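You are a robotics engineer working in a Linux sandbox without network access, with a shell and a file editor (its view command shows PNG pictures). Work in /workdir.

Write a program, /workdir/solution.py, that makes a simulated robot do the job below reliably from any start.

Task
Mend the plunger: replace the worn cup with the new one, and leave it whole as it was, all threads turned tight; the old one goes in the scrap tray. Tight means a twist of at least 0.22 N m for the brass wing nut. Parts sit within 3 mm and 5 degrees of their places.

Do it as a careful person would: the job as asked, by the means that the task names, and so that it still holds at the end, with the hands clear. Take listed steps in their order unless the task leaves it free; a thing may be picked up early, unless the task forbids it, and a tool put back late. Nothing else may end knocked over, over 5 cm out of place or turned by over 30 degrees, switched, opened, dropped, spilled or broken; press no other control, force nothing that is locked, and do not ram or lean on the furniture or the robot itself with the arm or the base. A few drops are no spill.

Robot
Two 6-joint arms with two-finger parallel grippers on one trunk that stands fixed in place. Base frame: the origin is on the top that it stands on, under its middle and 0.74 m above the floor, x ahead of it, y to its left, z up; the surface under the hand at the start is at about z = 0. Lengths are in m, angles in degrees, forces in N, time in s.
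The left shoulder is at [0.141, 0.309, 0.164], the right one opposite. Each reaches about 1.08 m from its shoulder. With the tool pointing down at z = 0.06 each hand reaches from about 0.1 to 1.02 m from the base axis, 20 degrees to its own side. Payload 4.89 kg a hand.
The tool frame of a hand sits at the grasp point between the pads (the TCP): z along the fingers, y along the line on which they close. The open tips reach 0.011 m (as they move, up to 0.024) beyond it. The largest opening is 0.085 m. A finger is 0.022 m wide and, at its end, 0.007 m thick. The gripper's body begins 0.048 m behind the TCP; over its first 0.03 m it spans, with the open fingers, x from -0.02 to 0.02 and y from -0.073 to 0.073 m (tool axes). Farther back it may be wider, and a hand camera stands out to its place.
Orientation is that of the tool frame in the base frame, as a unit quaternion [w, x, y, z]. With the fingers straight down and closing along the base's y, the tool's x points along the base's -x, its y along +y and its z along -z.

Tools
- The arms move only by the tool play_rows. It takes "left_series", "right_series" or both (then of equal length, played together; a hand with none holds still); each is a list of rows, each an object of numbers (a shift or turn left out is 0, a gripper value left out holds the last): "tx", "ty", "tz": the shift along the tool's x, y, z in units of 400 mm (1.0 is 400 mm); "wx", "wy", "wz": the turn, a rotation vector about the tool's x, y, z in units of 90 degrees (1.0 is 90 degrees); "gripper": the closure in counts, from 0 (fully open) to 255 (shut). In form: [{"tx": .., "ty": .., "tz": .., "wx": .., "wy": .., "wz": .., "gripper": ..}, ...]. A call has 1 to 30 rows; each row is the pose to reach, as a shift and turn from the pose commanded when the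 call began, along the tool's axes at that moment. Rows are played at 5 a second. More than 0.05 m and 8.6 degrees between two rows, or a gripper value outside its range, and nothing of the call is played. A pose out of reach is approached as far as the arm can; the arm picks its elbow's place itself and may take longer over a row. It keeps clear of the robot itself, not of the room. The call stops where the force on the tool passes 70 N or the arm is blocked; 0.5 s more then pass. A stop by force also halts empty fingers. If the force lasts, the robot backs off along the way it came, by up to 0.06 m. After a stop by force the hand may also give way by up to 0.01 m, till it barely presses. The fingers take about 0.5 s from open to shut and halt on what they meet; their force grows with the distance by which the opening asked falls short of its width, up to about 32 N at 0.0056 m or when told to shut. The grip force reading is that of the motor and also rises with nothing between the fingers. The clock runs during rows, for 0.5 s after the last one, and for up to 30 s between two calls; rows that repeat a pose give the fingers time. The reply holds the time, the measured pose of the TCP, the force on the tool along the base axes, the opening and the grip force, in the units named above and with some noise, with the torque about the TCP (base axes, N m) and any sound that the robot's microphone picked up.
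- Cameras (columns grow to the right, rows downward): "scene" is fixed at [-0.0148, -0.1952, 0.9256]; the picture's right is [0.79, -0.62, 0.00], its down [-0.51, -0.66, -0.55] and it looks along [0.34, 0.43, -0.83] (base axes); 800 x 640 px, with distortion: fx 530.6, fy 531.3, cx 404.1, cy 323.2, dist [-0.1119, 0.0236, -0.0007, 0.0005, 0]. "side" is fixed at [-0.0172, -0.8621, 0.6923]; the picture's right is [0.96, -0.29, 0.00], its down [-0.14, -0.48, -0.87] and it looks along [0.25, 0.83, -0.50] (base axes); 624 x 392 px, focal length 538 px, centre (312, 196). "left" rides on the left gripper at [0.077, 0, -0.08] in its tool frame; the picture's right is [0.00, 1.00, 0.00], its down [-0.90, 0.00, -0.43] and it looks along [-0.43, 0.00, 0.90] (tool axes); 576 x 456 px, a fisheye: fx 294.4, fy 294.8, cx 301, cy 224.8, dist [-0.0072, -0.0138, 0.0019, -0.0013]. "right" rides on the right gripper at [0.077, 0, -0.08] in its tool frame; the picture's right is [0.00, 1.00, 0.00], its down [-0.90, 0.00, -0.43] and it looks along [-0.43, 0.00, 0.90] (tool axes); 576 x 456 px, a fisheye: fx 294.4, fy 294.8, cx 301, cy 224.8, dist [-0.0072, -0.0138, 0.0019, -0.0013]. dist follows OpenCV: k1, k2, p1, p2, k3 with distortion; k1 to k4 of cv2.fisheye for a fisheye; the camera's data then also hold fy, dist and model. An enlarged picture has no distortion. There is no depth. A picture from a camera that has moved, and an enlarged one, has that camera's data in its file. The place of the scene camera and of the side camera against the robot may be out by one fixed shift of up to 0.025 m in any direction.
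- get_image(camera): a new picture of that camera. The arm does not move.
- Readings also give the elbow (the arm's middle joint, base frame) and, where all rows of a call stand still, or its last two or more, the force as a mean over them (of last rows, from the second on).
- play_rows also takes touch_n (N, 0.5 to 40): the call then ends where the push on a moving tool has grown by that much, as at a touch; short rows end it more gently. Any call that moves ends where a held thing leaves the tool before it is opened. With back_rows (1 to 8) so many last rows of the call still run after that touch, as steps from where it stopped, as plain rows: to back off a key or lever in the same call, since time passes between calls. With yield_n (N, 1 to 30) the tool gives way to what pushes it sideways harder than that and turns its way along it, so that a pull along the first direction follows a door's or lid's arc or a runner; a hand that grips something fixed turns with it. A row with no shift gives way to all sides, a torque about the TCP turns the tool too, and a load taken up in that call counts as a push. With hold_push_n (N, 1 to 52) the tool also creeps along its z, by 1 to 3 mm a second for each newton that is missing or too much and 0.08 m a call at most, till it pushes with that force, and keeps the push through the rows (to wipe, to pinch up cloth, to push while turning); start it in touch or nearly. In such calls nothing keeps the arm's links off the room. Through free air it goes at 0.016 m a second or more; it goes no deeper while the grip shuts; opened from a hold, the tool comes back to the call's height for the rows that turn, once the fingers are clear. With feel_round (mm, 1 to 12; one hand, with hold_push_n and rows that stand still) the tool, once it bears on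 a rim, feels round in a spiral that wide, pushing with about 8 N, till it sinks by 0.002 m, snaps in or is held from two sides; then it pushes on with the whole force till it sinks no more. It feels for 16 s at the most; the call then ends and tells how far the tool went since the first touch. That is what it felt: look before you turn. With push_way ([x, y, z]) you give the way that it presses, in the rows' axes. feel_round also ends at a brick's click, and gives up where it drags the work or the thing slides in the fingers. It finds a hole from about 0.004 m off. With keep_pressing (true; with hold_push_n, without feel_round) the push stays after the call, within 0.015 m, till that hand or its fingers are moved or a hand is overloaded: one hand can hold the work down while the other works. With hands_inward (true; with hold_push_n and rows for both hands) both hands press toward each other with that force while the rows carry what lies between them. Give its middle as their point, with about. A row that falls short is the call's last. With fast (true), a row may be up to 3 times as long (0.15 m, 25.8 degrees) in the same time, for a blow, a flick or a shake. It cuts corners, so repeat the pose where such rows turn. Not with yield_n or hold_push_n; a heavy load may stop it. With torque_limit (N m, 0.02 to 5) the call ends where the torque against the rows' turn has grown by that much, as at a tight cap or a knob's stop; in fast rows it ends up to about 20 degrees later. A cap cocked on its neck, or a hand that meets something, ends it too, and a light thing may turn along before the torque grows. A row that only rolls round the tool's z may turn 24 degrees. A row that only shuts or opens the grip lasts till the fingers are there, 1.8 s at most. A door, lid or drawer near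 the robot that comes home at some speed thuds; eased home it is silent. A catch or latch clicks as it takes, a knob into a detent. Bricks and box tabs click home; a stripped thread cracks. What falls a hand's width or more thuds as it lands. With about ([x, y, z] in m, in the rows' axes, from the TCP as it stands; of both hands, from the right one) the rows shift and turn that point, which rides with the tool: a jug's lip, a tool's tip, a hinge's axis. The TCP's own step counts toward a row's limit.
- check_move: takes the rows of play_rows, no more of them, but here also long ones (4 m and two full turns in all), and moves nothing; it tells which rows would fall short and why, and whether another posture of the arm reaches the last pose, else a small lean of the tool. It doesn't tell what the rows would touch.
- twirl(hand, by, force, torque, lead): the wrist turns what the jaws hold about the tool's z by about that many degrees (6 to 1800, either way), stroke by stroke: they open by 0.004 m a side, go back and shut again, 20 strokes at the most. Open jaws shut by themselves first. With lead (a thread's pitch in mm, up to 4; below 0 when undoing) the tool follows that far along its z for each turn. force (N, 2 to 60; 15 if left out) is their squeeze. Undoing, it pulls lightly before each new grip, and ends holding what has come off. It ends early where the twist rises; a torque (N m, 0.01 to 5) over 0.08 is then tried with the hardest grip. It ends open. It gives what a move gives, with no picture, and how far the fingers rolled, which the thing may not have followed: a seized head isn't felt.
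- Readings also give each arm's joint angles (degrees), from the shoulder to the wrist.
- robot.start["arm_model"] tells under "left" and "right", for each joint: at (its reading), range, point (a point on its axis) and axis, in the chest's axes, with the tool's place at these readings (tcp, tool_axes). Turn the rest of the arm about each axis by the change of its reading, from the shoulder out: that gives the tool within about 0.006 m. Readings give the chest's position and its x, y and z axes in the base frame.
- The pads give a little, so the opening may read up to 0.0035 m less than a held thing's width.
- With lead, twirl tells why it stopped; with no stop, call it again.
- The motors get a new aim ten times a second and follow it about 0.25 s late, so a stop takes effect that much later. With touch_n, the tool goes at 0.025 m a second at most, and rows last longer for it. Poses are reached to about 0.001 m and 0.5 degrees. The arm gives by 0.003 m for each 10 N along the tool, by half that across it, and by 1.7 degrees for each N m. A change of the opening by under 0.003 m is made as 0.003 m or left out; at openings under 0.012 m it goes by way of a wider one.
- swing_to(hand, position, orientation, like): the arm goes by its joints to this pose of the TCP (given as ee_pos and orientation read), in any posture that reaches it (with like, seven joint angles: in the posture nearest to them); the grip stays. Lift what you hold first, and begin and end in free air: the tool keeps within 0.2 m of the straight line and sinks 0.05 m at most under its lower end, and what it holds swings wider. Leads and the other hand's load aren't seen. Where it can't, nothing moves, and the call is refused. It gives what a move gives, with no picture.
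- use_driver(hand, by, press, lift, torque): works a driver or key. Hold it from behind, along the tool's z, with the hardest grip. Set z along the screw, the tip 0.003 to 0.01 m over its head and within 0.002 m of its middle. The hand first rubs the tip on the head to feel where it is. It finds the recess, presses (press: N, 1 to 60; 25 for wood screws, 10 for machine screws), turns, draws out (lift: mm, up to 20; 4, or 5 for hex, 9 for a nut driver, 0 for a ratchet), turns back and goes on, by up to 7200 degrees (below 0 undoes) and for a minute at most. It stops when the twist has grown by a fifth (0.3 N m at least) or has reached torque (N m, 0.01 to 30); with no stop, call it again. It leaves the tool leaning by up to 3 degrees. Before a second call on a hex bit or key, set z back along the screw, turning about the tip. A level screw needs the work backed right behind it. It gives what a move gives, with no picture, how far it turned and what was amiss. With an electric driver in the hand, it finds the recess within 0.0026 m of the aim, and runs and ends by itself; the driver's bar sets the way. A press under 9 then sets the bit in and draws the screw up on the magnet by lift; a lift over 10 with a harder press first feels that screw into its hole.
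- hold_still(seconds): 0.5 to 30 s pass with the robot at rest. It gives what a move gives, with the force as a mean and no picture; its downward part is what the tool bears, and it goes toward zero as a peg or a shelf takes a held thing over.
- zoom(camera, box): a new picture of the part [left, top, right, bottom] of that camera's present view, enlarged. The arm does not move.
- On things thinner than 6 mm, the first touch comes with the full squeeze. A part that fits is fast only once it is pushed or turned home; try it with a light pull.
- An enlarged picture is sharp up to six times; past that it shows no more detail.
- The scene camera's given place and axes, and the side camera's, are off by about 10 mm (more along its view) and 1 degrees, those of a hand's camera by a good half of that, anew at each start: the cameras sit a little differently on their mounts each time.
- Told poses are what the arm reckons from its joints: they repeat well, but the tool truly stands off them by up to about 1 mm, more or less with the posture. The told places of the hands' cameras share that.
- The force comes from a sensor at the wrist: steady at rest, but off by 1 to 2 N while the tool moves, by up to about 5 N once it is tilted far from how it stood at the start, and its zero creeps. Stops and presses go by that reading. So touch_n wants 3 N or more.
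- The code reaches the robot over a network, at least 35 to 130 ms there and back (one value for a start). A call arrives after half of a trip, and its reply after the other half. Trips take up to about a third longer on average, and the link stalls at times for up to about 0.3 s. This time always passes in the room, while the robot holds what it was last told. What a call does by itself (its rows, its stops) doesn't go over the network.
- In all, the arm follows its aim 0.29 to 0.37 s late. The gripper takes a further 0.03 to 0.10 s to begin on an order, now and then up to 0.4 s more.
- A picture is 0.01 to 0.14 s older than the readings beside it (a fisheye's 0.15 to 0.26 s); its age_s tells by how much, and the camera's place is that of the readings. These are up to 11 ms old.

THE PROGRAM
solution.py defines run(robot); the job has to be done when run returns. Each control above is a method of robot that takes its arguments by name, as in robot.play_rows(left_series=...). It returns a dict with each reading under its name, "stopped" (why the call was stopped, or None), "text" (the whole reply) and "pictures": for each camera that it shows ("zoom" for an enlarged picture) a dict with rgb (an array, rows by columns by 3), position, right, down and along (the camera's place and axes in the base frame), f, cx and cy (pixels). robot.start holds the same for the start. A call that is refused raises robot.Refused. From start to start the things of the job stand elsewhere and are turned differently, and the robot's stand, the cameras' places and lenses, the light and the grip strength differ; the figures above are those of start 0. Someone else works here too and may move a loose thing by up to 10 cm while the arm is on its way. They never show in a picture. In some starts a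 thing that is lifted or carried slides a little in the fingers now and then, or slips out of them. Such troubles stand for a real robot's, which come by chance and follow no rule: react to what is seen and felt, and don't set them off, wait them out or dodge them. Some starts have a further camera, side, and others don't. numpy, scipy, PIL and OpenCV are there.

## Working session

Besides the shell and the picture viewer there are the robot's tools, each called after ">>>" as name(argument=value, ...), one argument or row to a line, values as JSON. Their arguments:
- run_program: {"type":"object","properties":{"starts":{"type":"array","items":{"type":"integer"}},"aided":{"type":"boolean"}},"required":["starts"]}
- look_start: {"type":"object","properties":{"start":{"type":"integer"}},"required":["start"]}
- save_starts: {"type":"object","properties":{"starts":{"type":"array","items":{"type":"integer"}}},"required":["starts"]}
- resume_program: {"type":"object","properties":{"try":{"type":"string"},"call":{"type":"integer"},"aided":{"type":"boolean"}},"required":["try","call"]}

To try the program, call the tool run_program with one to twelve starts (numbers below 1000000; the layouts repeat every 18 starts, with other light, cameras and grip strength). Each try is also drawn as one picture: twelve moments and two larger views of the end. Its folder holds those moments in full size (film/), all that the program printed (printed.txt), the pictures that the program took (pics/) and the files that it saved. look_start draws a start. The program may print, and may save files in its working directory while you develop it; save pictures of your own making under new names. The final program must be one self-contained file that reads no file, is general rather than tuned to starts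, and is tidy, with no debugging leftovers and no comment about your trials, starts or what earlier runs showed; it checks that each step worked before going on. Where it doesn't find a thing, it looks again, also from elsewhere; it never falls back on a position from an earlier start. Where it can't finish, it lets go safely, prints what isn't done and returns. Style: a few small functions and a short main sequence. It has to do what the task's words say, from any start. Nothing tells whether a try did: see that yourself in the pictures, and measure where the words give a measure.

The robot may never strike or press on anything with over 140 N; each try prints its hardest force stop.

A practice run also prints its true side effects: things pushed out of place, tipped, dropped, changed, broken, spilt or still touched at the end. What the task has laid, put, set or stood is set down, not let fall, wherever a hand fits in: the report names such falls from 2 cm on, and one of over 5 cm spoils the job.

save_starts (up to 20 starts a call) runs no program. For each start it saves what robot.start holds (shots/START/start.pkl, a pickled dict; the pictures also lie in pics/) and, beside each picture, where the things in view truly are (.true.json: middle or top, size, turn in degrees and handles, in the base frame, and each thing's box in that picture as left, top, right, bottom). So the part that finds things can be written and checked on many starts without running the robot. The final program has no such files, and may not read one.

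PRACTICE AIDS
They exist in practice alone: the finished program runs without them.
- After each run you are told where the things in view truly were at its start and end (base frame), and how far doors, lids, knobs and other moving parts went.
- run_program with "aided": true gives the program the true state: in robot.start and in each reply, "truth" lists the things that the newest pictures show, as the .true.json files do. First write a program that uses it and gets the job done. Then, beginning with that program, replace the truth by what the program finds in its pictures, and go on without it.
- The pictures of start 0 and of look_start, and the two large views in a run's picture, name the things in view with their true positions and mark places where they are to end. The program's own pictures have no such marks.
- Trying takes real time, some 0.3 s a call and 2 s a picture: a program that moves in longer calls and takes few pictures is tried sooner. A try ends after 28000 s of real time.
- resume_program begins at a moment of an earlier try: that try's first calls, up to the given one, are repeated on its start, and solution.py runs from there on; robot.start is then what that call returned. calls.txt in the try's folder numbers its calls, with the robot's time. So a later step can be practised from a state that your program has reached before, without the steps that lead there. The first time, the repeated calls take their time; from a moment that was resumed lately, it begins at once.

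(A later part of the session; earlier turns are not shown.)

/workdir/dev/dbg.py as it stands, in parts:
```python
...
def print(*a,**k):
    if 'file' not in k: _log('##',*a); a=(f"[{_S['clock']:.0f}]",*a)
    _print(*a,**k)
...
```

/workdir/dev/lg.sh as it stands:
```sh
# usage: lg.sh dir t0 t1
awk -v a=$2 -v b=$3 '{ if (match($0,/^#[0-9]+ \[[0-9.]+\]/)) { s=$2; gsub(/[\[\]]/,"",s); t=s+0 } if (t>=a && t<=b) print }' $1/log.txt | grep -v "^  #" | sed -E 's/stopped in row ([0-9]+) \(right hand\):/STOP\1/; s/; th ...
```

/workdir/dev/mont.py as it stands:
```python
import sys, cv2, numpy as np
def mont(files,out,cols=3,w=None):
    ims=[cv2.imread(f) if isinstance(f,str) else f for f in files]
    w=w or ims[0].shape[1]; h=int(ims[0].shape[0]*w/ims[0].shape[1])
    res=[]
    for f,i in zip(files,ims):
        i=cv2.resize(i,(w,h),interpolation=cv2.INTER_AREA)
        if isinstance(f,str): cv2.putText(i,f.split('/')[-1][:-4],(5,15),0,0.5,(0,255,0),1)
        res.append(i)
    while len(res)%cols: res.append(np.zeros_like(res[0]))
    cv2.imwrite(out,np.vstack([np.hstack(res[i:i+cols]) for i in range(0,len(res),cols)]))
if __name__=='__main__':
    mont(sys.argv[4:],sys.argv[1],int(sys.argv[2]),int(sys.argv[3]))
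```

>>> run_program(
  starts=[138,139,140,141,142,143,132,130],
  aided=true,
)

```text
start 138: the program ran to its end; ended at 721 s after 662 calls; force stops 0; side effects: none; picture: runs/017_start138/film.png
truly, at the start (base frame, m): new cup middle [0.23, 0.284, 0.009], turned 157.0 degrees; brass follower middle [0.27, 0.05, 0.084], turned -90.0 degrees; red valve ring middle [0.27, 0.05, 0.104], turned -90.0 degrees; brass wing nut middle [0.27, 0.05, 0.123], turned -90.0 degrees; worn cup middle [0.27, 0.05, 0.075], turned -90.0 degrees; scrap top [0.26, -0.165, 0.004], turned -90.0 degrees; leaflet middle [0.511, 0.078, 0.133], turned -84.0 degrees
truly, at the end (base frame, m): new cup middle [0.269, 0.05, 0.075], turned 149.0 degrees; brass follower middle [0.27, 0.05, 0.084], turned -90.0 degrees; red valve ring middle [0.27, 0.05, 0.104], turned -171.0 degrees; brass wing nut middle [0.27, 0.05, 0.133], turned 97.0 degrees; worn cup middle [0.262, -0.164, 0.013], turned -30.0 degrees; scrap top [0.26, -0.165, 0.004], turned -90.0 degrees; leaflet middle [0.511, 0.078, 0.133], turned -84.0 degrees; scrap tray middle [0.26, -0.165, 0.015], turned -90.0 degrees
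[465] starting the nut: the wing nut is not where it was
[489] starting the nut: the wing nut is not where it was
[512] starting the nut: the wing nut is not where it was
[536] starting the nut: the wing nut is not where it was
[559] starting the nut: the wing nut is not where it was
[718] The plunger is mended.

start 139: the program ran to its end; ended at 329 s after 463 calls; force stops 0; side effects: none; picture: runs/017_start139/film.png
truly, at the start (base frame, m): new cup middle [0.238, 0.326, 0.009], turned -16.0 degrees; brass follower middle [0.27, 0.1, 0.084], turned -90.0 degrees; red valve ring middle [0.27, 0.1, 0.104], turned -90.0 degrees; brass wing nut middle [0.27, 0.1, 0.123], turned -90.0 degrees; worn cup middle [0.27, 0.1, 0.075], turned -90.0 degrees; scrap top [0.26, -0.115, 0.004], turned -90.0 degrees; leaflet middle [0.53, 0.215, 0.133], turned -93.0 degrees
truly, at the end (base frame, m): new cup middle [0.271, 0.283, 0.009], turned -17.0 degrees; brass follower middle [0.19, 0.239, 0.014], turned -90.0 degrees; red valve ring middle [0.337, 0.217, 0.006], turned -90.0 degrees; brass wing nut middle [0.14, 0.134, 0.013], turned 83.0 degrees; worn cup middle [0.261, -0.116, 0.013], turned -14.0 degrees; scrap top [0.26, -0.115, 0.004], turned -90.0 degrees; leaflet middle [0.53, 0.215, 0.133], turned -93.0 degrees
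[280] dropping: the hand has no room or reach with the new cup
[280] dropping: the hand has no room or reach with the new cup
[280] dropping: the hand has no room or reach with the new cup
[280] dropping: the hand has no room or reach with the new cup
[280] dropping: the hand has no room or reach with the new cup
[280] dropping: the hand has no room or reach with the new cup
[280] dropping: the hand has no room or reach with the new cup
[280] dropping: the hand has no room or reach with the new cup
[280] Not done: dropping, and what comes after it.

start 140: the program ran to its end; ended at 419 s after 349 calls; force stops 0; side effects: none; picture: runs/017_start140/film.png
truly, at the start (base frame, m): new cup middle [0.33, 0.238, 0.009], turned -148.0 degrees; brass follower middle [0.27, 0.1, 0.084], turned -90.0 degrees; red valve ring middle [0.27, 0.1, 0.104], turned -90.0 degrees; brass wing nut middle [0.27, 0.1, 0.123], turned -90.0 degrees; worn cup middle [0.27, 0.1, 0.075], turned -90.0 degrees; scrap top [0.26, -0.115, 0.004], turned -90.0 degrees; leaflet middle [0.546, 0.142, 0.133], turned -76.0 degrees; scrap tray middle [0.26, -0.115, 0.015], turned -90.0 degrees
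truly, at the end (base frame, m): new cup middle [0.269, 0.1, 0.075], turned -148.0 degrees; brass follower middle [0.27, 0.101, 0.084], turned 15.0 degrees; red valve ring middle [0.141, 0.156, 0.016], turned -118.0 degrees; brass wing nut middle [0.141, 0.133, 0.013], turned 83.0 degrees; worn cup middle [0.263, -0.116, 0.013], turned -14.0 degrees; scrap top [0.26, -0.115, 0.004], turned -90.0 degrees; leaflet middle [0.546, 0.142, 0.133], turned -76.0 degrees
[409] putting on the valve ring: the hand has no room or reach with the valve ring
[411] putting on the valve ring: the hand has no room or reach with the valve ring
[412] putting on the valve ring: the hand has no room or reach with the valve ring
[413] putting on the valve ring: the hand has no room or reach with the valve ring
[415] putting on the valve ring: the hand has no room or reach with the valve ring
[416] putting on the valve ring: the hand has no room or reach with the valve ring
[417] putting on the valve ring: the hand has no room or reach with the valve ring
[419] putting on the valve ring: the hand has no room or reach with the valve ring
[419] Not done: putting on the valve ring, and what comes after it.

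start 141: the program ran to its end; ended at 303 s after 265 calls; force stops 0; side effects: none; picture: runs/017_start141/film.png
truly, at the start (base frame, m): new cup middle [0.167, 0.272, 0.009], turned -75.0 degrees; brass follower middle [0.22, 0.15, 0.084], turned -90.0 degrees; red valve ring middle [0.22, 0.15, 0.104], turned -90.0 degrees; brass wing nut middle [0.22, 0.15, 0.123], turned -90.0 degrees; worn cup middle [0.22, 0.15, 0.075], turned -90.0 degrees; scrap top [0.21, -0.065, 0.004], turned -90.0 degrees; scrap tray middle [0.21, -0.065, 0.015], turned -90.0 degrees; leaflet middle [0.514, 0.328, 0.133], turned -84.0 degrees
truly, at the end (base frame, m): new cup middle [0.147, 0.147, 0.009], turned 45.0 degrees; brass follower middle [0.125, 0.095, 0.014], turned -135.0 degrees; red valve ring middle [0.338, 0.083, 0.006], turned -90.0 degrees; brass wing nut middle [0.288, 0.267, 0.013], turned 82.0 degrees; worn cup middle [0.211, -0.065, 0.013], turned -149.0 degrees; scrap top [0.21, -0.065, 0.004], turned -90.0 degrees; scrap tray middle [0.21, -0.065, 0.015], turned -90.0 degrees; leaflet middle [0.514, 0.328, 0.133], turned -84.0 degrees
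[290] putting on the new cup: the hand has no room or reach with the new cup
[292] putting on the new cup: the hand has no room or reach with the new cup
[293] putting on the new cup: the hand has no room or reach with the new cup
[295] putting on the new cup: the hand has no room or reach with the new cup
[296] putting on the new cup: the hand has no room or reach with the new cup
[298] putting on the new cup: the hand has no room or reach with the new cup
[300] putting on the new cup: the hand has no room or reach with the new cup
[301] putting on the new cup: the hand has no room or reach with the new cup
[301] Not done: putting on the new cup, and what comes after it.

start 142: the program ran to its end; ended at 497 s after 401 calls; force stops 0; side effects: none; picture: runs/017_start142/film.png
truly, at the start (base frame, m): new cup middle [0.219, 0.1, 0.009], turned -143.0 degrees; brass follower middle [0.12, 0.05, 0.084], turned -90.0 degrees; red valve ring middle [0.12, 0.05, 0.104], turned -90.0 degrees; brass wing nut middle [0.12, 0.05, 0.123], turned -90.0 degrees; worn cup middle [0.12, 0.05, 0.075], turned -90.0 degrees; scrap top [0.11, -0.165, 0.004], turned -90.0 degrees; leaflet middle [0.421, 0.037, 0.133], turned -98.0 degrees
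truly, at the end (base frame, m): new cup middle [0.12, 0.051, 0.075], turned -51.0 degrees; brass follower middle [0.12, 0.051, 0.084], turned -82.0 degrees; red valve ring middle [0.12, 0.051, 0.104], turned 90.0 degrees; brass wing nut middle [0.12, 0.05, 0.133], turned -38.0 degrees; worn cup middle [0.112, -0.165, 0.013], turned -13.0 degrees; scrap top [0.11, -0.165, 0.004], turned -90.0 degrees; scrap tray middle [0.11, -0.165, 0.015], turned -90.0 degrees; leaflet middle [0.421, 0.037, 0.133], turned -98.0 degrees
[463] starting the nut: the wing nut has to be gripped anew, from straight above
[493] The plunger is mended.

start 143: the program ran to its end; ended at 870 s after 773 calls; force stops 0; side effects: none; picture: runs/017_start143/film.png
truly, at the start (base frame, m): new cup middle [-0.003, 0.175, 0.009], turned 93.0 degrees; brass follower middle [0.12, 0.05, 0.084], turned -90.0 degrees; red valve ring middle [0.12, 0.05, 0.104], turned -90.0 degrees; brass wing nut middle [0.12, 0.05, 0.123], turned -90.0 degrees; worn cup middle [0.12, 0.05, 0.075], turned -90.0 degrees; scrap top [0.11, -0.165, 0.004], turned -90.0 degrees; leaflet middle [0.399, 0.055, 0.133], turned -92.0 degrees
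truly, at the end (base frame, m): new cup middle [0.12, 0.05, 0.075], turned 91.0 degrees; brass follower middle [0.12, 0.051, 0.084], turned -15.0 degrees; red valve ring middle [0.119, 0.05, 0.104], turned -179.0 degrees; brass wing nut middle [0.12, 0.05, 0.133], turned 8.0 degrees; worn cup middle [0.111, -0.165, 0.013], turned -14.0 degrees; scrap top [0.11, -0.165, 0.004], turned -90.0 degrees; leaflet middle [0.399, 0.055, 0.133], turned -92.0 degrees; scrap tray middle [0.11, -0.165, 0.015], turned -90.0 degrees
[268] dropping: the new cup is not where it was
[574] starting the nut: the wing nut slipped out of the fingers
[698] starting the nut: the wing nut slipped out of the fingers
[760] starting the nut: the wing nut slipped out of the fingers
[867] The plunger is mended.

start 132: the program ran to its end; ended at 525 s after 539 calls; force stops 0; side effects: none; picture: runs/017_start132/film.png
truly, at the start (base frame, m): new cup middle [0.122, 0.29, 0.009], turned -164.0 degrees; brass follower middle [0.12, 0.1, 0.084], turned -90.0 degrees; red valve ring middle [0.12, 0.1, 0.104], turned -90.0 degrees; brass wing nut middle [0.12, 0.1, 0.123], turned -90.0 degrees; worn cup middle [0.12, 0.1, 0.075], turned -90.0 degrees; scrap top [0.11, -0.115, 0.004], turned -90.0 degrees
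truly, at the end (base frame, m): new cup middle [0.153, 0.187, 0.012], turned -72.0 degrees; brass follower middle [0.236, -0.103, 0.014], turned -90.0 degrees; red valve ring middle [0.197, 0.022, 0.006], turned -90.0 degrees; brass wing nut middle [0.188, 0.219, 0.013], turned 83.0 degrees; worn cup middle [0.11, -0.114, 0.013], turned -14.0 degrees; scrap top [0.11, -0.115, 0.004], turned -90.0 degrees; leaflet middle [0.375, 0.175, 0.133], turned -81.0 degrees; scrap tray middle [0.11, -0.115, 0.015], turned -90.0 degrees
[329] putting on the new cup: the hand has no room or reach at the new cup
[348] putting on the new cup: the new cup is not where it was
[374] putting on the new cup: the new cup is not where it was
[416] putting on the new cup: the hand has no room or reach at the new cup
[435] putting on the new cup: the new cup is not where it was
[461] putting on the new cup: the new cup is not where it was
[503] putting on the new cup: the hand has no room or reach at the new cup
[522] putting on the new cup: the new cup is not where it was
[522] Not done: putting on the new cup, and what comes after it.

start 130: the program ran to its end; ended at 380 s after 391 calls; force stops 0; side effects: none; picture: runs/017_start130/film.png
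truly, at the start (base frame, m): new cup middle [-0.002, 0.111, 0.009], turned 153.0 degrees; brass follower middle [0.12, 0.05, 0.084], turned -90.0 degrees; red valve ring middle [0.12, 0.05, 0.104], turned -90.0 degrees; brass wing nut middle [0.12, 0.05, 0.123], turned -90.0 degrees; worn cup middle [0.12, 0.05, 0.075], turned -90.0 degrees; scrap top [0.11, -0.165, 0.004], turned -90.0 degrees; leaflet middle [0.39, 0.192, 0.133], turned -108.0 degrees
truly, at the end (base frame, m): new cup middle [0.177, 0.008, 0.015], turned 67.0 degrees; brass follower middle [0.086, 0.181, 0.014], turned -120.0 degrees; red valve ring middle [0.285, -0.117, 0.006], turned -105.0 degrees; brass wing nut middle [0.16, 0.204, 0.013], turned 82.0 degrees; worn cup middle [0.111, -0.166, 0.013], turned -149.0 degrees; scrap top [0.11, -0.165, 0.004], turned -90.0 degrees; scrap tray middle [0.11, -0.165, 0.015], turned -90.0 degrees; leaflet middle [0.39, 0.192, 0.133], turned -108.0 degrees
[300] putting on the new cup: the new cup is not where it was
[324] putting on the new cup: the new cup is not where it was
[327] putting on the new cup: the hand has no room or reach with the new cup
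[349] putting on the new cup: the new cup is not where it was
[352] putting on the new cup: the hand has no room or reach with the new cup
[374] putting on the new cup: the new cup is not where it was
[377] putting on the new cup: the hand has no room or reach with the new cup
[379] putting on the new cup: the hand has no room or reach with the new cup
[379] Not done: putting on the new cup, and what comes after it.
```

```bash
cd /workdir && grep -h "DROPPED" runs/017_start*/log.txt | cut -c1-80 | tr '\n' ';'; echo; for s in 141 140 132 130; do echo == $s; grep -A400 "DROPPED" runs/017_start$s/log.txt | grep -E "FIT|ENDS|##" | tail -n 14 | head -9 | cut -c1-170; done; echo == 138; grep -A200 "DROPPED wing" runs/017_start138/log.txt | grep -E "FIT|ENDS|##" | head -12 | cut -c1-170
python3 - <<'E'
import glob,sys; sys.path.insert(0,'/workdir/dev')
from mont import mont
fs=[sorted(glob.glob(f'/workdir/runs/017_start{s}/pics/*_right.png'))[-1] for s in (141,140,132,130,139)]
mont(fs,'/tmp/m.png',3,576)
E
```

```text
## DROPPED new cup (14, [0.177, 0.008, 0.015]);## DROPPED new cup (173, [0.153, 0.187, 0.012]);## DROPPED new cup (0, [0.248, 0.229, 0.009]);## DROPPED follower (0, [0.201, 0.195, 0.014]);## DROPPED valve ring (180, [0.384, 0.13, 0.006]);## DROPPED wing nut (137, [0.116, 0.077, 0.012]);## DROPPED new cup (0, [0.172, 0.224, 0.009]);## DROPPED follower (0, [0.37, 0.009, 0.014]);## DROPPED valve ring (154, [0.141, 0.156, 0.016]);## DROPPED new cup (0, [0.147, 0.147, 0.009]);## DROPPED new cup (0, [0.22, 0.106, 0.009]);## DROPPED follower (0, [0.225, 0.032, 0.014]);## DROPPED valve ring (180, [0.201, -0.06, 0.006]);## DROPPED wing nut (0, [0.202, 0.103, 0.013]);## DROPPED new cup (0, [0.069, 0.153, 0.009]);## DROPPED follower (105, [0.201, -0.059, 0.02]);## DROPPED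 valve ring (180, [0.229, 0.235, 0.006]);## DROPPED wing nut (90, [0.224, 0.07, 0.015]);
== 141
## putting on the new cup: the hand has no room or reach with the new cup
   FIT new cup guess=[0.1452 0.1479 0.003 ] -> [0.1473 0.1468 0.0016] shown=[1.   1.   0.98] TRUE [0.147 0.147 0.   ] tilt=0 yaw=45.0 err=[ 0.3 -0.2  1.6]
## putting on the new cup: the hand has no room or reach with the new cup
   FIT new cup guess=[0.1452 0.1478 0.003 ] -> [0.1474 0.1469 0.0016] shown=[1. 1. 1.] TRUE [0.147 0.147 0.   ] tilt=0 yaw=45.0 err=[ 0.4 -0.1  1.6]
## putting on the new cup: the hand has no room or reach with the new cup
   FIT new cup guess=[0.1452 0.1478 0.003 ] -> [0.1474 0.1468 0.0017] shown=[1.   1.   0.98] TRUE [0.147 0.147 0.   ] tilt=0 yaw=45.0 err=[ 0.4 -0.2  1.7]
## putting on the new cup: the hand has no room or reach with the new cup
   FIT new cup guess=[0.1452 0.148  0.003 ] -> [0.1474 0.1468 0.0017] shown=[1.   1.   0.98] TRUE [0.147 0.147 0.   ] tilt=0 yaw=45.0 err=[ 0.4 -0.2  1.7]
## putting on the new cup: the hand has no room or reach with the new cup
== 140
## putting on the valve ring: the hand has no room or reach with the valve ring
   FIT valve ring guess=[0.1424 0.1528 0.003 ] -> [0.1427 0.156  0.0033] shown=[0.69 1.  ] TRUE [ 0.141  0.156 -0.003] tilt=154 yaw=-118.0 err=[ 1.7 -0.   6.3]
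## putting on the valve ring: the hand has no room or reach with the valve ring
   FIT valve ring guess=[0.1424 0.1528 0.003 ] -> [0.1429 0.1557 0.0003] shown=[0.71 1.  ] TRUE [ 0.141  0.156 -0.003] tilt=154 yaw=-118.0 err=[ 1.9 -0.3  3.3]
## putting on the valve ring: the hand has no room or reach with the valve ring
   FIT valve ring guess=[0.1424 0.1528 0.003 ] -> [0.1429 0.1557 0.0006] shown=[0.71 1.  ] TRUE [ 0.141  0.156 -0.003] tilt=154 yaw=-118.0 err=[ 1.9 -0.3  3.6]
## putting on the valve ring: the hand has no room or reach with the valve ring
   FIT valve ring guess=[0.1425 0.1528 0.003 ] -> [0.1427 0.156  0.0029] shown=[0.71 1.  ] TRUE [ 0.141  0.156 -0.003] tilt=154 yaw=-118.0 err=[ 1.7 -0.   5.9]
## putting on the valve ring: the hand has no room or reach with the valve ring
== 132
   ENDS [0.129  0.1765 0.019 ] [0.1772 0.201  0.019 ] 0.0541 0.00233 [('new cup', [0.153, 0.187, 0.012], 173, -72.0)]
## putting on the new cup: the hand has no room or reach at the new cup
   FIT new cup guess=[0.1535 0.1881 0.003 ] -> [0.1526 0.1896 0.0121] shown=[0.31 1.   0.42] TRUE [ 0.153  0.187 -0.001] tilt=173 yaw=-72.0 err=[-0.4  2.6 13.1]
   FIT new cup guess=[0.1518 0.1883 0.003 ] -> [0.1528 0.1894 0.0122] shown=[0.29 1.   0.4 ] TRUE [ 0.153  0.187 -0.001] tilt=173 yaw=-72.0 err=[-0.2  2.4 13.2]
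   FIT new cup guess=[0.1559 0.1906 0.003 ] -> None TRUE [ 0.153  0.187 -0.001] tilt=173 yaw=-72.0
   FIT new cup guess=[ 0.4539 -0.1997  0.003 ] -> None TRUE [ 0.153  0.187 -0.001] tilt=173 yaw=-72.0
   FIT new cup guess=[ 0.4545 -0.3198  0.003 ] -> None TRUE [ 0.153  0.187 -0.001] tilt=173 yaw=-72.0
   FIT new cup guess=[0.1574 0.1886 0.003 ] -> None TRUE [ 0.153  0.187 -0.001] tilt=173 yaw=-72.0
   FIT new cup guess=[ 0.4549 -0.1999  0.003 ] -> None TRUE [ 0.153  0.187 -0.001] tilt=173 yaw=-72.0
== 130
   FIT new cup guess=[0.1779 0.0075 0.003 ] -> [0.1748 0.0071 0.0151] shown=[0.46 0.58 0.71] TRUE [ 0.177  0.008 -0.002] tilt=14 yaw=67.0 err=[-2.2 -0.9 17.1]
   FIT new cup guess=[0.179  0.0082 0.003 ] -> [0.1762 0.0071 0.0086] shown=[0.88 0.56 0.69] TRUE [ 0.177  0.008 -0.002] tilt=14 yaw=67.0 err=[-0.8 -0.9 10.6]
   FIT new cup guess=[ 0.4538 -0.3695  0.003 ] -> None TRUE [ 0.177  0.008 -0.002] tilt=14 yaw=67.0
   FIT new cup guess=[0.1784 0.0053 0.003 ] -> [0.1756 0.0087 0.0101] shown=[0.81 0.52 0.67] TRUE [ 0.177  0.008 -0.002] tilt=14 yaw=67.0 err=[-1.4  0.7 12.1]
   FIT new cup guess=[ 0.4542 -0.2494  0.003 ] -> None TRUE [ 0.177  0.008 -0.002] tilt=14 yaw=67.0
   FIT new cup guess=[ 0.4542 -0.3692  0.003 ] -> None TRUE [ 0.177  0.008 -0.002] tilt=14 yaw=67.0
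   FIT new cup guess=[0.1774 0.0032 0.003 ] -> [ 0.1761  0.0037 -0.0019] shown=[0.52 0.69 0.46] TRUE [ 0.177  0.008 -0.002] tilt=14 yaw=67.0 err=[-0.9 -4.3  0.1]
   FIT new cup guess=[ 0.1761  0.0037 -0.0019] -> None TRUE [ 0.177  0.008 -0.002] tilt=14 yaw=67.0
## putting on the new cup: the new cup is not where it was
== 138
## DROPPED wing nut (137, [0.116, 0.077, 0.012])
   FIT wing nut guess=[0.2698 0.0498 0.116 ] -> None TRUE [ 0.116  0.077 -0.009] tilt=137 yaw=143.0
   FIT wing nut guess=[0.1174 0.0771 0.003 ] -> None TRUE [ 0.116  0.077 -0.009] tilt=137 yaw=143.0
   FIT wing nut guess=[0.1191 0.079  0.003 ] -> [ 0.12    0.0811 -0.0092] shown=[0.5  0.94] TRUE [ 0.116  0.077 -0.009] tilt=137 yaw=143.0 err=[ 4.   4.1 -0.2]
   FIT wing nut guess=[0.1161 0.0783 0.003 ] -> None TRUE [ 0.116  0.077 -0.009] tilt=137 yaw=143.0
   FIT wing nut guess=[0.1176 0.0784 0.003 ] -> None TRUE [ 0.116  0.077 -0.009] tilt=137 yaw=143.0
   FIT wing nut guess=[0.1192 0.0788 0.003 ] -> [ 0.1237  0.0813 -0.0027] shown=[0.54 0.69] TRUE [ 0.116  0.077 -0.009] tilt=137 yaw=143.0 err=[7.7 4.3 6.3]
   FIT wing nut guess=[ 0.1237  0.0813 -0.0027] -> None TRUE [ 0.116  0.077 -0.009] tilt=137 yaw=143.0
## starting the nut: the wing nut is not where it was
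   FIT wing nut guess=[0.117  0.0792 0.003 ] -> None TRUE [ 0.116  0.077 -0.009] tilt=137 yaw=143.0
   FIT wing nut guess=[0.1166 0.0788 0.003 ] -> None TRUE [ 0.116  0.077 -0.009] tilt=137 yaw=143.0
   FIT wing nut guess=[0.1164 0.0774 0.003 ] -> None TRUE [ 0.116  0.077 -0.009] tilt=137 yaw=143.0
```

View /tmp/m.png

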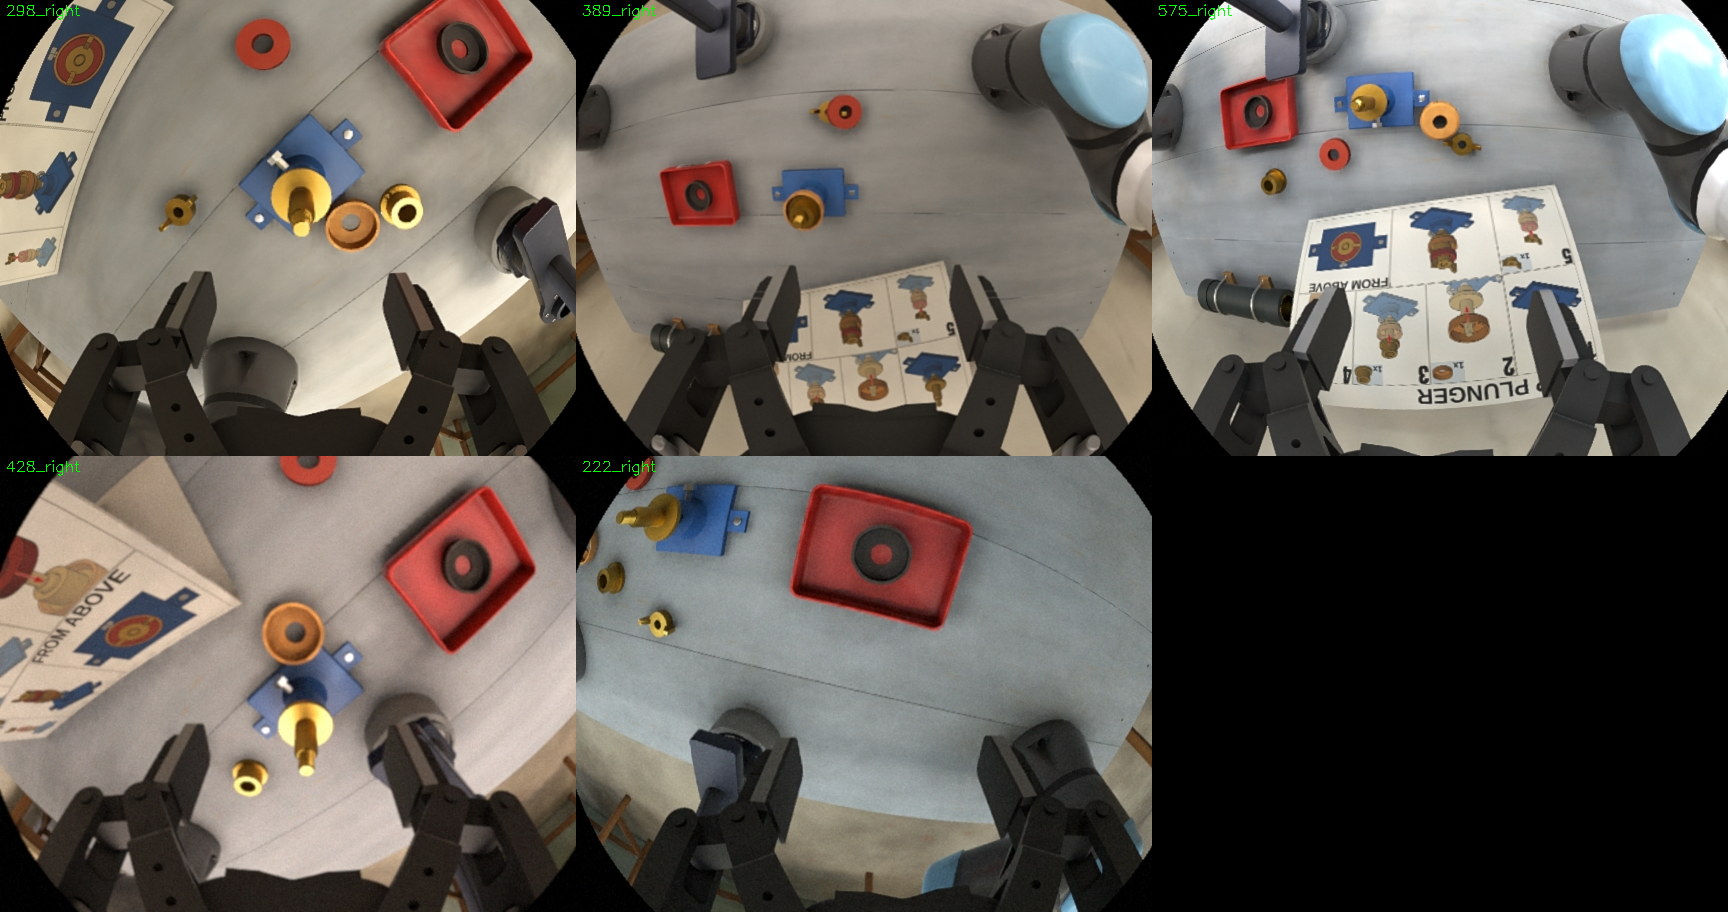

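```bash
cd /workdir && for d in runs/00[5-9]_start* runs/01[0-4]_start* runs/017_start*; do [ -f $d/log.txt ] && awk -v d=${d:5} '/left the tool|slipped out/ && /^#[0-9]/ {l=$0; sub(/ yaw=.*/,"",l); getl=1} /^## .*slipped/ {printf "%s %s | %s\n", d, l, $0; want=1; l=""} want && /FIT.*TRUE/ {s=$0; sub(/.*TRUE/,"      landed",s); print s; want=0}' $d/log.txt; done | sed -E 's/slipped out of the fingers//' | cut -c1-200
```

```text
010_start103 #261 [352.6] thread_on/take/rise/shift/move p=[0.1739, 0.1959, 0.1992] | ## putting on the valve ring: the valve ring 
      landed [0.199 0.104 0.   ] tilt=180 yaw=-167.0
012_start107 #118 [169.7] lay_aside/set_down/approach/travel/roll p=[0.2263, 0.0228, 0.2004] | ## taking off the wing nut: the wing nut 
      landed [0.225 0.023 0.   ] tilt=0 yaw=106.0
012_start107 #138 [187.3] lay_aside/take/rise/shift/move p=[0.2247, 0.024, 0.1651] | ## taking off the wing nut: the wing nut 
      landed [0.215 0.022 0.   ] tilt=0 yaw=102.0
012_start108 #287 [363.5] start_thread/take/rise/shift/move p=[0.1377, 0.1864, 0.1962] | ## starting the wing nut: the wing nut 
      landed [0.136 0.189 0.   ] tilt=0 yaw=90.0
012_start111 #141 [219.1] lay_aside/set_down/approach/travel/move p=[0.3052, 0.1794, 0.1997] | ## taking off the valve ring: the valve ring 
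      landed [0.318 0.188 0.   ] tilt=0 yaw=-74.0
012_start113 #230 [312.3] thread_on/take/rise/shift/move p=[0.2157, -0.045, 0.1986] | ## putting on the follower: the follower 
      landed [ 0.213 -0.035  0.   ] tilt=0 yaw=-90.0
012_start114 #292 [386.9] start_thread/hold_over_stem/approach/travel/move p=[0.1264, 0.1127, 0.1996] | ## starting the wing nut: the wing nut 
      landed [0.167 0.187 0.   ] tilt=0 yaw=98.0
013_start119 #225 [322.7] turn_over/set_down/approach/travel/move p=[0.1652, 0.0456, 0.2006] | ## TUMBLE fail new cup the new cup 
013_start119 #265 [362.7] rise/shift/move p=[0.1565, 0.0819, 0.1545] | ## tumbling: the follower 
013_start125 #266 [337.2] turn_over/set_down/approach/travel/move p=[0.122, 0.2093, 0.1127] | ## TUMBLE fail follower the follower 
014_start126 #265 [364.6] screw_on/start_thread/take/rise/shift/move p=[0.1366, 0.1845, 0.1963] | ## screwing on the wing nut: the wing nut 
      landed [0.138 0.184 0.   ] tilt=0 yaw=83.0
014_start128 #248 [307.9] put_on/hold_over_stem/approach/travel/move p=[0.221, 0.149, 0.2] | ## putting on the valve ring: the valve ring 
      landed [0.148 0.152 0.   ] tilt=0 yaw=-90.0
014_start132 #133 [189.6] lay_aside/set_down/approach/travel/move p=[0.1881, 0.2176, 0.1998] | ## taking off the valve ring: the valve ring 
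      landed [0.192 0.228 0.   ] tilt=0 yaw=-90.0
014_start132 #297 [380.0] screw_on/start_thread/take/rise/shift/move p=[-0.0191, 0.1822, 0.1989] | ## screwing on the wing nut: the wing nut 
      landed [-0.059  0.18  -0.01 ] tilt=90 yaw=115.0
014_start132 #539 [638.5] screw_on/start_thread/take/rise/shift/move p=[0.0154, 0.2128, 0.2005] | ## screwing on the wing nut: the wing nut 
      landed [-0.029  0.24  -0.01 ] tilt=90 yaw=28.0
017_start143 #503 [573.8] start_thread/take/find_upright/turn_over/set_down/approach/travel/move p=[0.1564, 0.1844, 0.0923] | ## starting the nut: the wing nut 
      landed [ 0.192  0.192 -0.009] tilt=137 yaw=-59.0
017_start143 #621 [697.6] start_thread/take/find_upright/turn_over/set_down/approach/travel/move p=[0.1696, 0.1836, 0.1115] | ## starting the nut: the wing nut 
      landed [ 0.162  0.188 -0.01 ] tilt=90 yaw=-83.0
017_start143 #681 [759.8] start_thread/take/find_upright/turn_over/set_down/approach/travel/move p=[0.1703, 0.1873, 0.1048] | ## starting the nut: the wing nut 
      landed [ 0.163  0.19  -0.01 ] tilt=90 yaw=-77.0
```

```bash
cd /workdir && bash dev/lg.sh runs/017_start139 255 281 230 | head -40; echo; bash dev/lg.sh runs/017_start143 540 870 200 | grep -E "ENDS|turn_over/(grip|feel)|left the|set_down/feel|##" | cut -c1-190
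```

```text
#179 [255.2] set_down/feel p=[0.2624,-0.1159,0.0255] yaw=0.2 F=[1.0,0.0,0.4] Tz=0.0 w=0.056 g=22.2 STOP10 the force on the tool changed by as much as was asked
#180 [256.8] release/grip p=[0.2624,-0.116,0.0255] yaw=0.2 F=[0.6,0.1,0.2] Tz=0.01 w=0.0752 g=0.1 
#181 [258.8] shift/move p=[0.2631,-0.1169,0.1999] yaw=0.2 F=[1.0,-0.2,-0.1] Tz=-0.01 w=0.0752 g=0.1 
   FIT worn cup guess=[ 0.2577 -0.1164  0.003 ] -> [ 0.2607 -0.1168  0.0038] shown=[0.83 0.94 0.77] TRUE [ 0.261 -0.116  0.004] tilt=0 yaw=-14.0 err=[-0.3 -0.8 -0.2]
#185 [260.8] travel/move p=[0.2629,-0.1169,0.2199] yaw=0.2 F=[0.6,-0.3,-0.5] Tz=-0.01 w=0.0752 g=0.0 
#186 [262.4] travel/move p=[0.2629,-0.1169,0.2198] yaw=14.6 F=[0.6,-1.1,-0.6] Tz=-0.02 w=0.0752 g=0.0 
#187 [264.0] travel/move p=[0.1902,-0.1363,0.2201] yaw=14.5 F=[0.6,-0.3,0.2] Tz=0.0 w=0.0752 g=0.0 
   FIT new cup guess=[0.2297 0.3131 0.003 ] -> [ 0.2375  0.3243 -0.0002] shown=[1.   0.77 1.  ] TRUE [0.238 0.326 0.   ] tilt=0 yaw=-16.0 err=[-0.5 -1.7 -0.2]
#191 [265.7] grasp/grip p=[0.1902,-0.1362,0.2201] yaw=14.5 F=[0.9,-0.3,-0.2] Tz=0.0 w=0.0752 g=0.0 
#193 [269.3] travel/move p=[0.2391,0.3231,0.2211] yaw=14.5 F=[0.6,-0.5,0.3] Tz=0.01 w=0.0749 g=0.1 
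#194 [271.3] travel/move p=[0.2396,0.3239,0.0679] yaw=14.5 F=[0.8,-0.9,0.7] Tz=0.02 w=0.0749 g=0.0 
   FIT new cup guess=[ 0.2375  0.3243 -0.0002] -> [0.2389 0.3249 0.001 ] shown=[1. 1. 1.] TRUE [0.238 0.326 0.   ] tilt=0 yaw=-16.0 err=[ 0.9 -1.1  1. ]
#196 [274.4] grasp/feel p=[0.2386,0.3257,0.0221] yaw=14.5 F=[0.3,-0.4,1.0] Tz=0.01 w=0.0749 g=0.1 
   FIT new cup guess=[0.2389 0.3249 0.001 ] -> [0.239  0.3253 0.0011] shown=[1.   1.   0.77] TRUE [0.238 0.326 0.   ] tilt=0 yaw=-16.0 err=[ 1.  -0.7  1.1]
#198 [275.7] grasp/feel p=[0.2391,0.3248,0.0222] yaw=14.5 F=[0.5,-0.5,0.8] Tz=0.01 w=0.0749 g=0.0 
#199 [277.5] close_on/grip p=[0.2391,0.3247,0.0223] yaw=14.5 F=[0.3,-0.4,0.7] Tz=0.01 w=0.056 g=22.3 
#200 [279.5] shift/move p=[0.2391,0.3239,0.2018] yaw=14.5 F=[0.8,-1.2,0.1] Tz=-0.02 w=0.056 g=22.6 
   check: right hand would fall short: row 5,6,7 (row 5: the arm would meet the robot's body; short by 0.191 m and 0.0 degrees; no clear posture reaches the l
   check: right hand would fall short: row 6,7 (row 6: the arm would meet the robot's body; short by 0.063 m and 1.0 degrees; no clear posture reaches the last
   check: right hand would fall short: row 5,6,7 (row 5: the arm would meet the other arm; short by 0.0 m and 12.0 degrees; no clear posture reaches the last 
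   check: right hand would fall short: row 5,6,7 (row 5: the arm would meet the other arm; short by 0.0 m and 12.0 degrees; no clear posture reaches the last 
   check: right hand would fall short: row 6,7,8 (row 6: the arm would meet the other arm; short by 0.0 m and 31.0 degrees; no clear posture reaches the last 
   check: right hand would fall short: row 6,7,8 (row 6: the arm would meet the other arm; short by 0.0 m and 31.0 degrees; no clear posture reaches the last 
   check: right hand would fall short: row 5,6,7,8 (row 5: the arm would meet the other arm; short by 0.0 m and 4.0 degrees; no clear posture reaches the las
   check: right hand would fall short: row 5,6,7,8 (row 5: the arm would meet the other arm; short by 0.0 m and 4.0 degrees; no clear posture reaches the las
   check: right hand would fall short: row 5,6,7,8 (row 5: the arm would meet the other arm; short by 0.0 m and 14.0 degrees; no clear posture reaches the la
   check: right hand would fall short: row 5,6,7,8 (row 5: the arm would meet the other arm; short by 0.0 m and 14.0 degrees; no clear posture reaches the la
   check: right hand would fall short: row 5,6,7,8 (row 5: the arm would meet the other arm; short by 0.0 m and 26.0 degrees; no clear posture reaches the la
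   check: right hand would fall short: row 5,6,7,8 (row 5: the arm would meet the other arm; short by 0.0 m and 26.0 degrees; no clear posture reaches the la
   check: right hand would fall short: row 5,6,7,8 (row 5: the arm would meet the other arm; short by 0.0 m and 16.0 degrees; no clear posture reaches the la
   check: right hand would fall short: row 5,6,7,8 (row 5: the arm would meet the other arm; short by 0.0 m and 16.0 degrees; no clear posture reaches the la
   check: right hand would fall short: row 5,6,7,8 (row 5: the arm would meet the other arm; short by 0.0 m and 24.0 degrees; no clear posture reaches the la
   check: right hand would fall short: row 5,6,7,8 (row 5: the arm would meet the other arm; short by 0.0 m and 24.0 degrees; no clear posture reaches the la
   check: right hand would fall short: row 5,6,7,8 (row 5: the arm would meet the other arm; short by 0.0 m and 33.0 degrees; no clear posture reaches the la
   check: right hand would fall short: row 5,6,7,8 (row 5: the arm would meet the other arm; short by 0.0 m and 33.0 degrees; no clear posture reaches the la
   check: right hand would fall short: row 5,6,7,8,9 (row 5: the arm would meet the other arm; short by 0.0 m and 15.0 degrees; no clear posture reaches the
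   check: right hand would fall short: row 5,6,7,8,9 (row 5: the arm would meet the other arm; short by 0.0 m and 15.0 degrees; no clear posture reaches the
   check: right hand would fall short: row 5,6,7,8,9 (row 5: the arm would meet the other arm; short by 0.0 m and 3.0 degrees; no clear posture reaches the 
   check: right hand would fall short: row 5,6,7,8,9 (row 5: the arm would meet the other arm; short by 0.0 m and 3.0 degrees; no clear posture reaches the 
   check: right hand would fall short: row 5,6,7 (row 5: the arm would meet the robot's body; short by 0.148 m and 0.0 degrees; no clear posture reaches the l

   ENDS [0.2041 0.0823 0.019 ] [0.2379 0.0517 0.019 ] 0.0455 0.00082 [('brass wing nut',[0.224,0.07,0.015],90,-45.0)]
#491 [554.2] turn_over/grip p=[0.2701,0.1288,0.2198] yaw=224.9 F=[0.1,-0.4,0.4] Tz=0.02 w=0.0721 g=0.1 
#496 [562.9] turn_over/feel p=[0.2213,0.0674,0.0156] yaw=227.9 F=[-0.3,0.0,1.7] Tz=0.02 w=0.0721 g=0.0 STOP15 the force on the tool changed by as much as was asked
#498 [566.0] turn_over/grip p=[0.221,0.0672,0.025] yaw=228.0 F=[-0.2,-0.1,-0.1] Tz=-0.01 w=0.0505 g=27.5 
#503 [573.8] travel/move p=[0.1564,0.1844,0.0923] yaw=240.3 lean=55.4 F=[0.8,-0.2,-0.9] Tz=-0.07 w=0.0 g=22.8 STOP3 the held thing left the tool
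## starting the nut: the wing nut slipped out of the fingers
   ENDS [0.1802 0.2116 0.019 ] [0.2058 0.1704 0.019 ] 0.0485 0.00115 [('brass wing nut',[0.192,0.192,0.012],137,-59.0)]
#553 [618.5] turn_over/grip p=[0.2419,0.2429,0.2202] yaw=224.8 F=[-0.4,-0.2,1.1] Tz=0.02 w=0.0721 g=0.2 
#558 [627.3] turn_over/feel p=[0.1959,0.1924,0.0181] yaw=211.6 lean=20.0 F=[-0.2,-0.4,1.9] Tz=0.02 w=0.0721 g=0.1 STOP15 the force on the tool changed by as much as was asked
#560 [630.5] turn_over/grip p=[0.1958,0.1925,0.0256] yaw=211.6 lean=20.1 F=[-0.3,0.0,-0.5] Tz=0.0 w=0.054 g=27.7 
#566 [641.4] set_down/feel p=[0.1511,0.1799,0.0278] yaw=180.2 lean=-35.0 F=[1.8,0.1,-0.3] Tz=0.01 w=0.054 g=27.8 STOP11 the force on the tool changed by as much as was asked
   ENDS [0.166  0.1611 0.019 ] [0.1655 0.2069 0.019 ] 0.0458 0.00087 [('brass wing nut',[0.163,0.186,0.015],90,-90.0)]
#612 [681.4] turn_over/grip p=[0.2129,0.2363,0.2204] yaw=224.9 F=[-0.1,0.0,0.7] Tz=0.03 w=0.0724 g=0.0 
#617 [693.2] turn_over/feel p=[0.1699,0.1842,0.0188] yaw=0.7 lean=-35.2 F=[-0.3,0.6,3.3] Tz=0.07 w=0.0724 g=0.0 STOP15 the force on the tool changed by as much as was asked
#619 [696.4] turn_over/grip p=[0.1701,0.1843,0.0268] yaw=0.6 lean=-34.8 F=[-0.1,0.4,5.8] Tz=0.0 w=0.0505 g=27.8 
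#621 [697.6] travel/move p=[0.1696,0.1836,0.1115] yaw=0.5 lean=-34.8 F=[-0.4,-0.3,0.8] Tz=0.0 w=0.0 g=22.7 STOP3 the held thing left the tool
## starting the nut: the wing nut slipped out of the fingers
   ENDS [0.1689 0.1634 0.019 ] [0.1617 0.2091 0.019 ] 0.0463 0.00088 [('brass wing nut',[0.162,0.188,0.015],90,-83.0)]
#671 [742.8] turn_over/grip p=[0.2159,0.2384,0.2205] yaw=225.0 F=[0.1,-1.0,1.2] Tz=0.02 w=0.0721 g=0.0 
#677 [755.5] turn_over/feel p=[0.1699,0.1875,0.0188] yaw=8.9 lean=-35.0 F=[-0.3,0.1,2.1] Tz=0.04 w=0.0721 g=0.2 STOP15 the force on the tool changed by as much as was asked
#679 [758.6] turn_over/grip p=[0.1702,0.1875,0.0263] yaw=8.8 lean=-35.0 F=[-1.4,-1.6,5.7] Tz=0.03 w=0.0505 g=27.4 
#681 [759.8] travel/move p=[0.1703,0.1873,0.1048] yaw=8.7 lean=-34.5 F=[-0.7,-0.5,0.6] Tz=-0.01 w=0.0 g=20.3 STOP2 the held thing left the tool
## starting the nut: the wing nut slipped out of the fingers
   ENDS [0.1587 0.2109 0.019 ] [0.1711 0.1657 0.019 ] 0.0469 0.00088 [('brass wing nut',[0.163,0.19,0.015],90,-77.0)]
#730 [804.2] turn_over/grip p=[0.2139,0.241,0.2204] yaw=224.8 F=[-0.5,-0.7,0.6] Tz=0.02 w=0.0721 g=0.0 
#736 [817.2] turn_over/feel p=[0.1692,0.1899,0.0191] yaw=15.6 lean=-35.1 F=[0.4,-0.9,2.7] Tz=0.03 w=0.0721 g=0.1 STOP15 the force on the tool changed by as much as was asked
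#738 [820.3] turn_over/grip p=[0.1693,0.1897,0.0258] yaw=15.5 lean=-34.9 F=[-0.7,-0.8,4.4] Tz=0.04 w=0.0292 g=28.2 
#744 [832.0] set_down/feel p=[0.1545,0.2058,0.0223] yaw=344.9 lean=55.2 F=[3.7,-1.1,-0.3] Tz=0.01 w=0.0292 g=27.8 STOP12 the force on the tool changed by as much as was asked
## The plunger is mended.
```

```bash
cd /workdir && cat > /tmp/sh.py <<'E'
import glob,re,collections,numpy as np
G=collections.defaultdict(list); bad=[]
for d in sorted(glob.glob('runs/01[347]_start*')):
    ctx=''
    for l in open(d+'/log.txt'):
        m=re.match(r'  #\d+ zoom (\S+)',l)
        if m: ctx='/'.join(m.group(1).split('/')[-2:-1])
        m=re.match(r'   FIT (.*?) guess.*-> \[(.*?)\] shown=\[(.*?)\] TRUE \[(.*?)\] tilt=(\d+)',l)
        if m:
            sh=np.array(m.group(3).split(),float); f=np.array(m.group(2).split(),float); t=np.array(m.group(4).split(),float); tilt=int(m.group(5))
            ok=np.linalg.norm(f[:2]-t[:2])<0.005 and (tilt<6 or (m.group(1)=='valve ring' and tilt>174))
            if ok: G[(ctx,m.group(1),'high' if t[2]>0.03 else 'table')].append((sh.min(),sh.mean()))
            else: bad.append((d[5:],ctx,m.group(1),tilt,sh,round(f[2],3)))
for k,v in sorted(G.items()):
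    v=np.array(v); print(k,len(v),'min',np.sort(v[:,0])[:4],'mean',np.sort(v[:,1])[:4].round(2))
seen=set()
for b in bad:
    k=(b[0],b[2],b[3],round(b[4].mean(),1))
    if k not in seen: seen.add(k); print(*b)
E
python3 /tmp/sh.py
```

```text
('calibrate', 'wing nut', 'high') 126 min [0.38 0.38 0.38 0.4 ] mean [0.7  0.72 0.74 0.74]
('grasp', 'follower', 'high') 48 min [0.58 0.62 0.62 0.62] mean [0.68 0.69 0.69 0.7 ]
('grasp', 'follower', 'table') 44 min [0.6  0.62 0.62 0.62] mean [0.83 0.83 0.83 0.85]
('grasp', 'new cup', 'table') 52 min [0.67 0.71 0.77 0.83] mean [0.89 0.9  0.92 0.94]
('grasp', 'valve ring', 'high') 48 min [0.71 0.73 0.73 0.73] mean [0.79 0.84 0.84 0.84]
('grasp', 'valve ring', 'table') 46 min [0.94 0.96 0.96 0.96] mean [0.96 0.97 0.97 0.98]
('grasp', 'wing nut', 'high') 92 min [0.65 0.67 0.69 0.69] mean [0.8  0.84 0.84 0.84]
('grasp', 'wing nut', 'table') 60 min [0.77 0.77 0.77 0.79] mean [0.86 0.88 0.88 0.88]
('grasp', 'worn cup', 'high') 48 min [0.38 0.42 0.42 0.44] mean [0.57 0.59 0.59 0.6 ]
('hold_over_stem', 'follower', 'high') 18 min [0.42 0.44 0.44 0.44] mean [0.63 0.65 0.66 0.73]
('hold_over_stem', 'new cup', 'high') 18 min [0.54 0.62 0.62 0.69] mean [0.55 0.74 0.77 0.78]
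('hold_over_stem', 'valve ring', 'high') 17 min [0.65 0.69 0.69 0.69] mean [0.82 0.82 0.82 0.84]
('hold_over_stem', 'wing nut', 'high') 15 min [0.46 0.48 0.5  0.5 ] mean [0.71 0.72 0.72 0.73]
('on_stem', 'follower', 'high') 42 min [0.54 0.54 0.56 0.58] mean [0.63 0.64 0.69 0.69]
('on_stem', 'new cup', 'high') 18 min [0.4  0.42 0.44 0.46] mean [0.8  0.8  0.8  0.81]
('on_stem', 'valve ring', 'high') 41 min [0.79 0.81 0.81 0.81] mean [0.88 0.88 0.9  0.9 ]
('on_stem', 'wing nut', 'high') 81 min [0.73 0.77 0.77 0.79] mean [0.82 0.84 0.88 0.88]
('on_stem', 'worn cup', 'high') 24 min [0.46 0.48 0.48 0.5 ] mean [0.69 0.69 0.69 0.69]
('standing', 'follower', 'table') 24 min [0.46 0.46 0.46 0.54] mean [0.54 0.57 0.62 0.66]
('standing', 'new cup', 'table') 63 min [0.56 0.58 0.65 0.67] mean [0.66 0.71 0.78 0.85]
('standing', 'valve ring', 'table') 25 min [0.71 0.73 0.77 0.81] mean [0.74 0.86 0.88 0.9 ]
('standing', 'wing nut', 'table') 32 min [0.71 0.77 0.81 0.81] mean [0.84 0.86 0.9  0.9 ]
('standing', 'worn cup', 'table') 24 min [0.71 0.75 0.77 0.77] mean [0.81 0.83 0.84 0.85]
013_start118 calibrate wing nut 0 [0.85 1.   1.   0.75] 0.1
013_start120 calibrate wing nut 0 [0.83 1.   1.   0.58] 0.101
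014_start132 calibrate wing nut 0 [0.85 1.   0.83 0.65] 0.114
014_start132 calibrate wing nut 0 [0.88 0.98 0.81 0.85] 0.11
014_start132 standing wing nut 90 [0.5  0.79] -0.024
014_start134 calibrate wing nut 0 [0.85 1.   0.96 0.67] 0.106
014_start136 calibrate wing nut 0 [0.83 1.   1.   0.62] 0.096
017_start130 standing new cup 14 [0.85 0.58 0.69] 0.009
017_start130 standing new cup 14 [0.56 0.5  0.5 ] -0.006
017_start130 standing new cup 14 [0.44 1.   0.23] 0.007
017_start132 calibrate wing nut 0 [0.81 1.   0.88 0.65] 0.114
017_start132 calibrate wing nut 0 [0.88 1.   0.9  0.9 ] 0.11
017_start132 standing new cup 173 [0.52 1.   0.25] 0.012
017_start132 standing new cup 173 [1.   0.46 0.52] -0.01
017_start138 calibrate wing nut 0 [0.85 1.   0.94 0.79] 0.114
017_start138 standing wing nut 137 [0.5  0.94] -0.009
017_start138 standing wing nut 137 [0.54 0.69] -0.003
017_start138 standing wing nut 137 [0.35 0.73] -0.009
017_start139 calibrate wing nut 0 [0.77 1.   0.94 0.52] 0.112
017_start139 calibrate wing nut 0 [0.9  1.   1.   0.83] 0.11
017_start140 standing valve ring 154 [0.79 1.  ] 0.003
017_start140 standing valve ring 154 [0.69 1.  ] 0.003
017_start142 calibrate wing nut 0 [0.79 1.   1.   0.69] 0.102
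017_start142 calibrate wing nut 0 [0.9 1.  1.  0.9] 0.11
017_start143 standing wing nut 137 [0.48 0.88] -0.01
```

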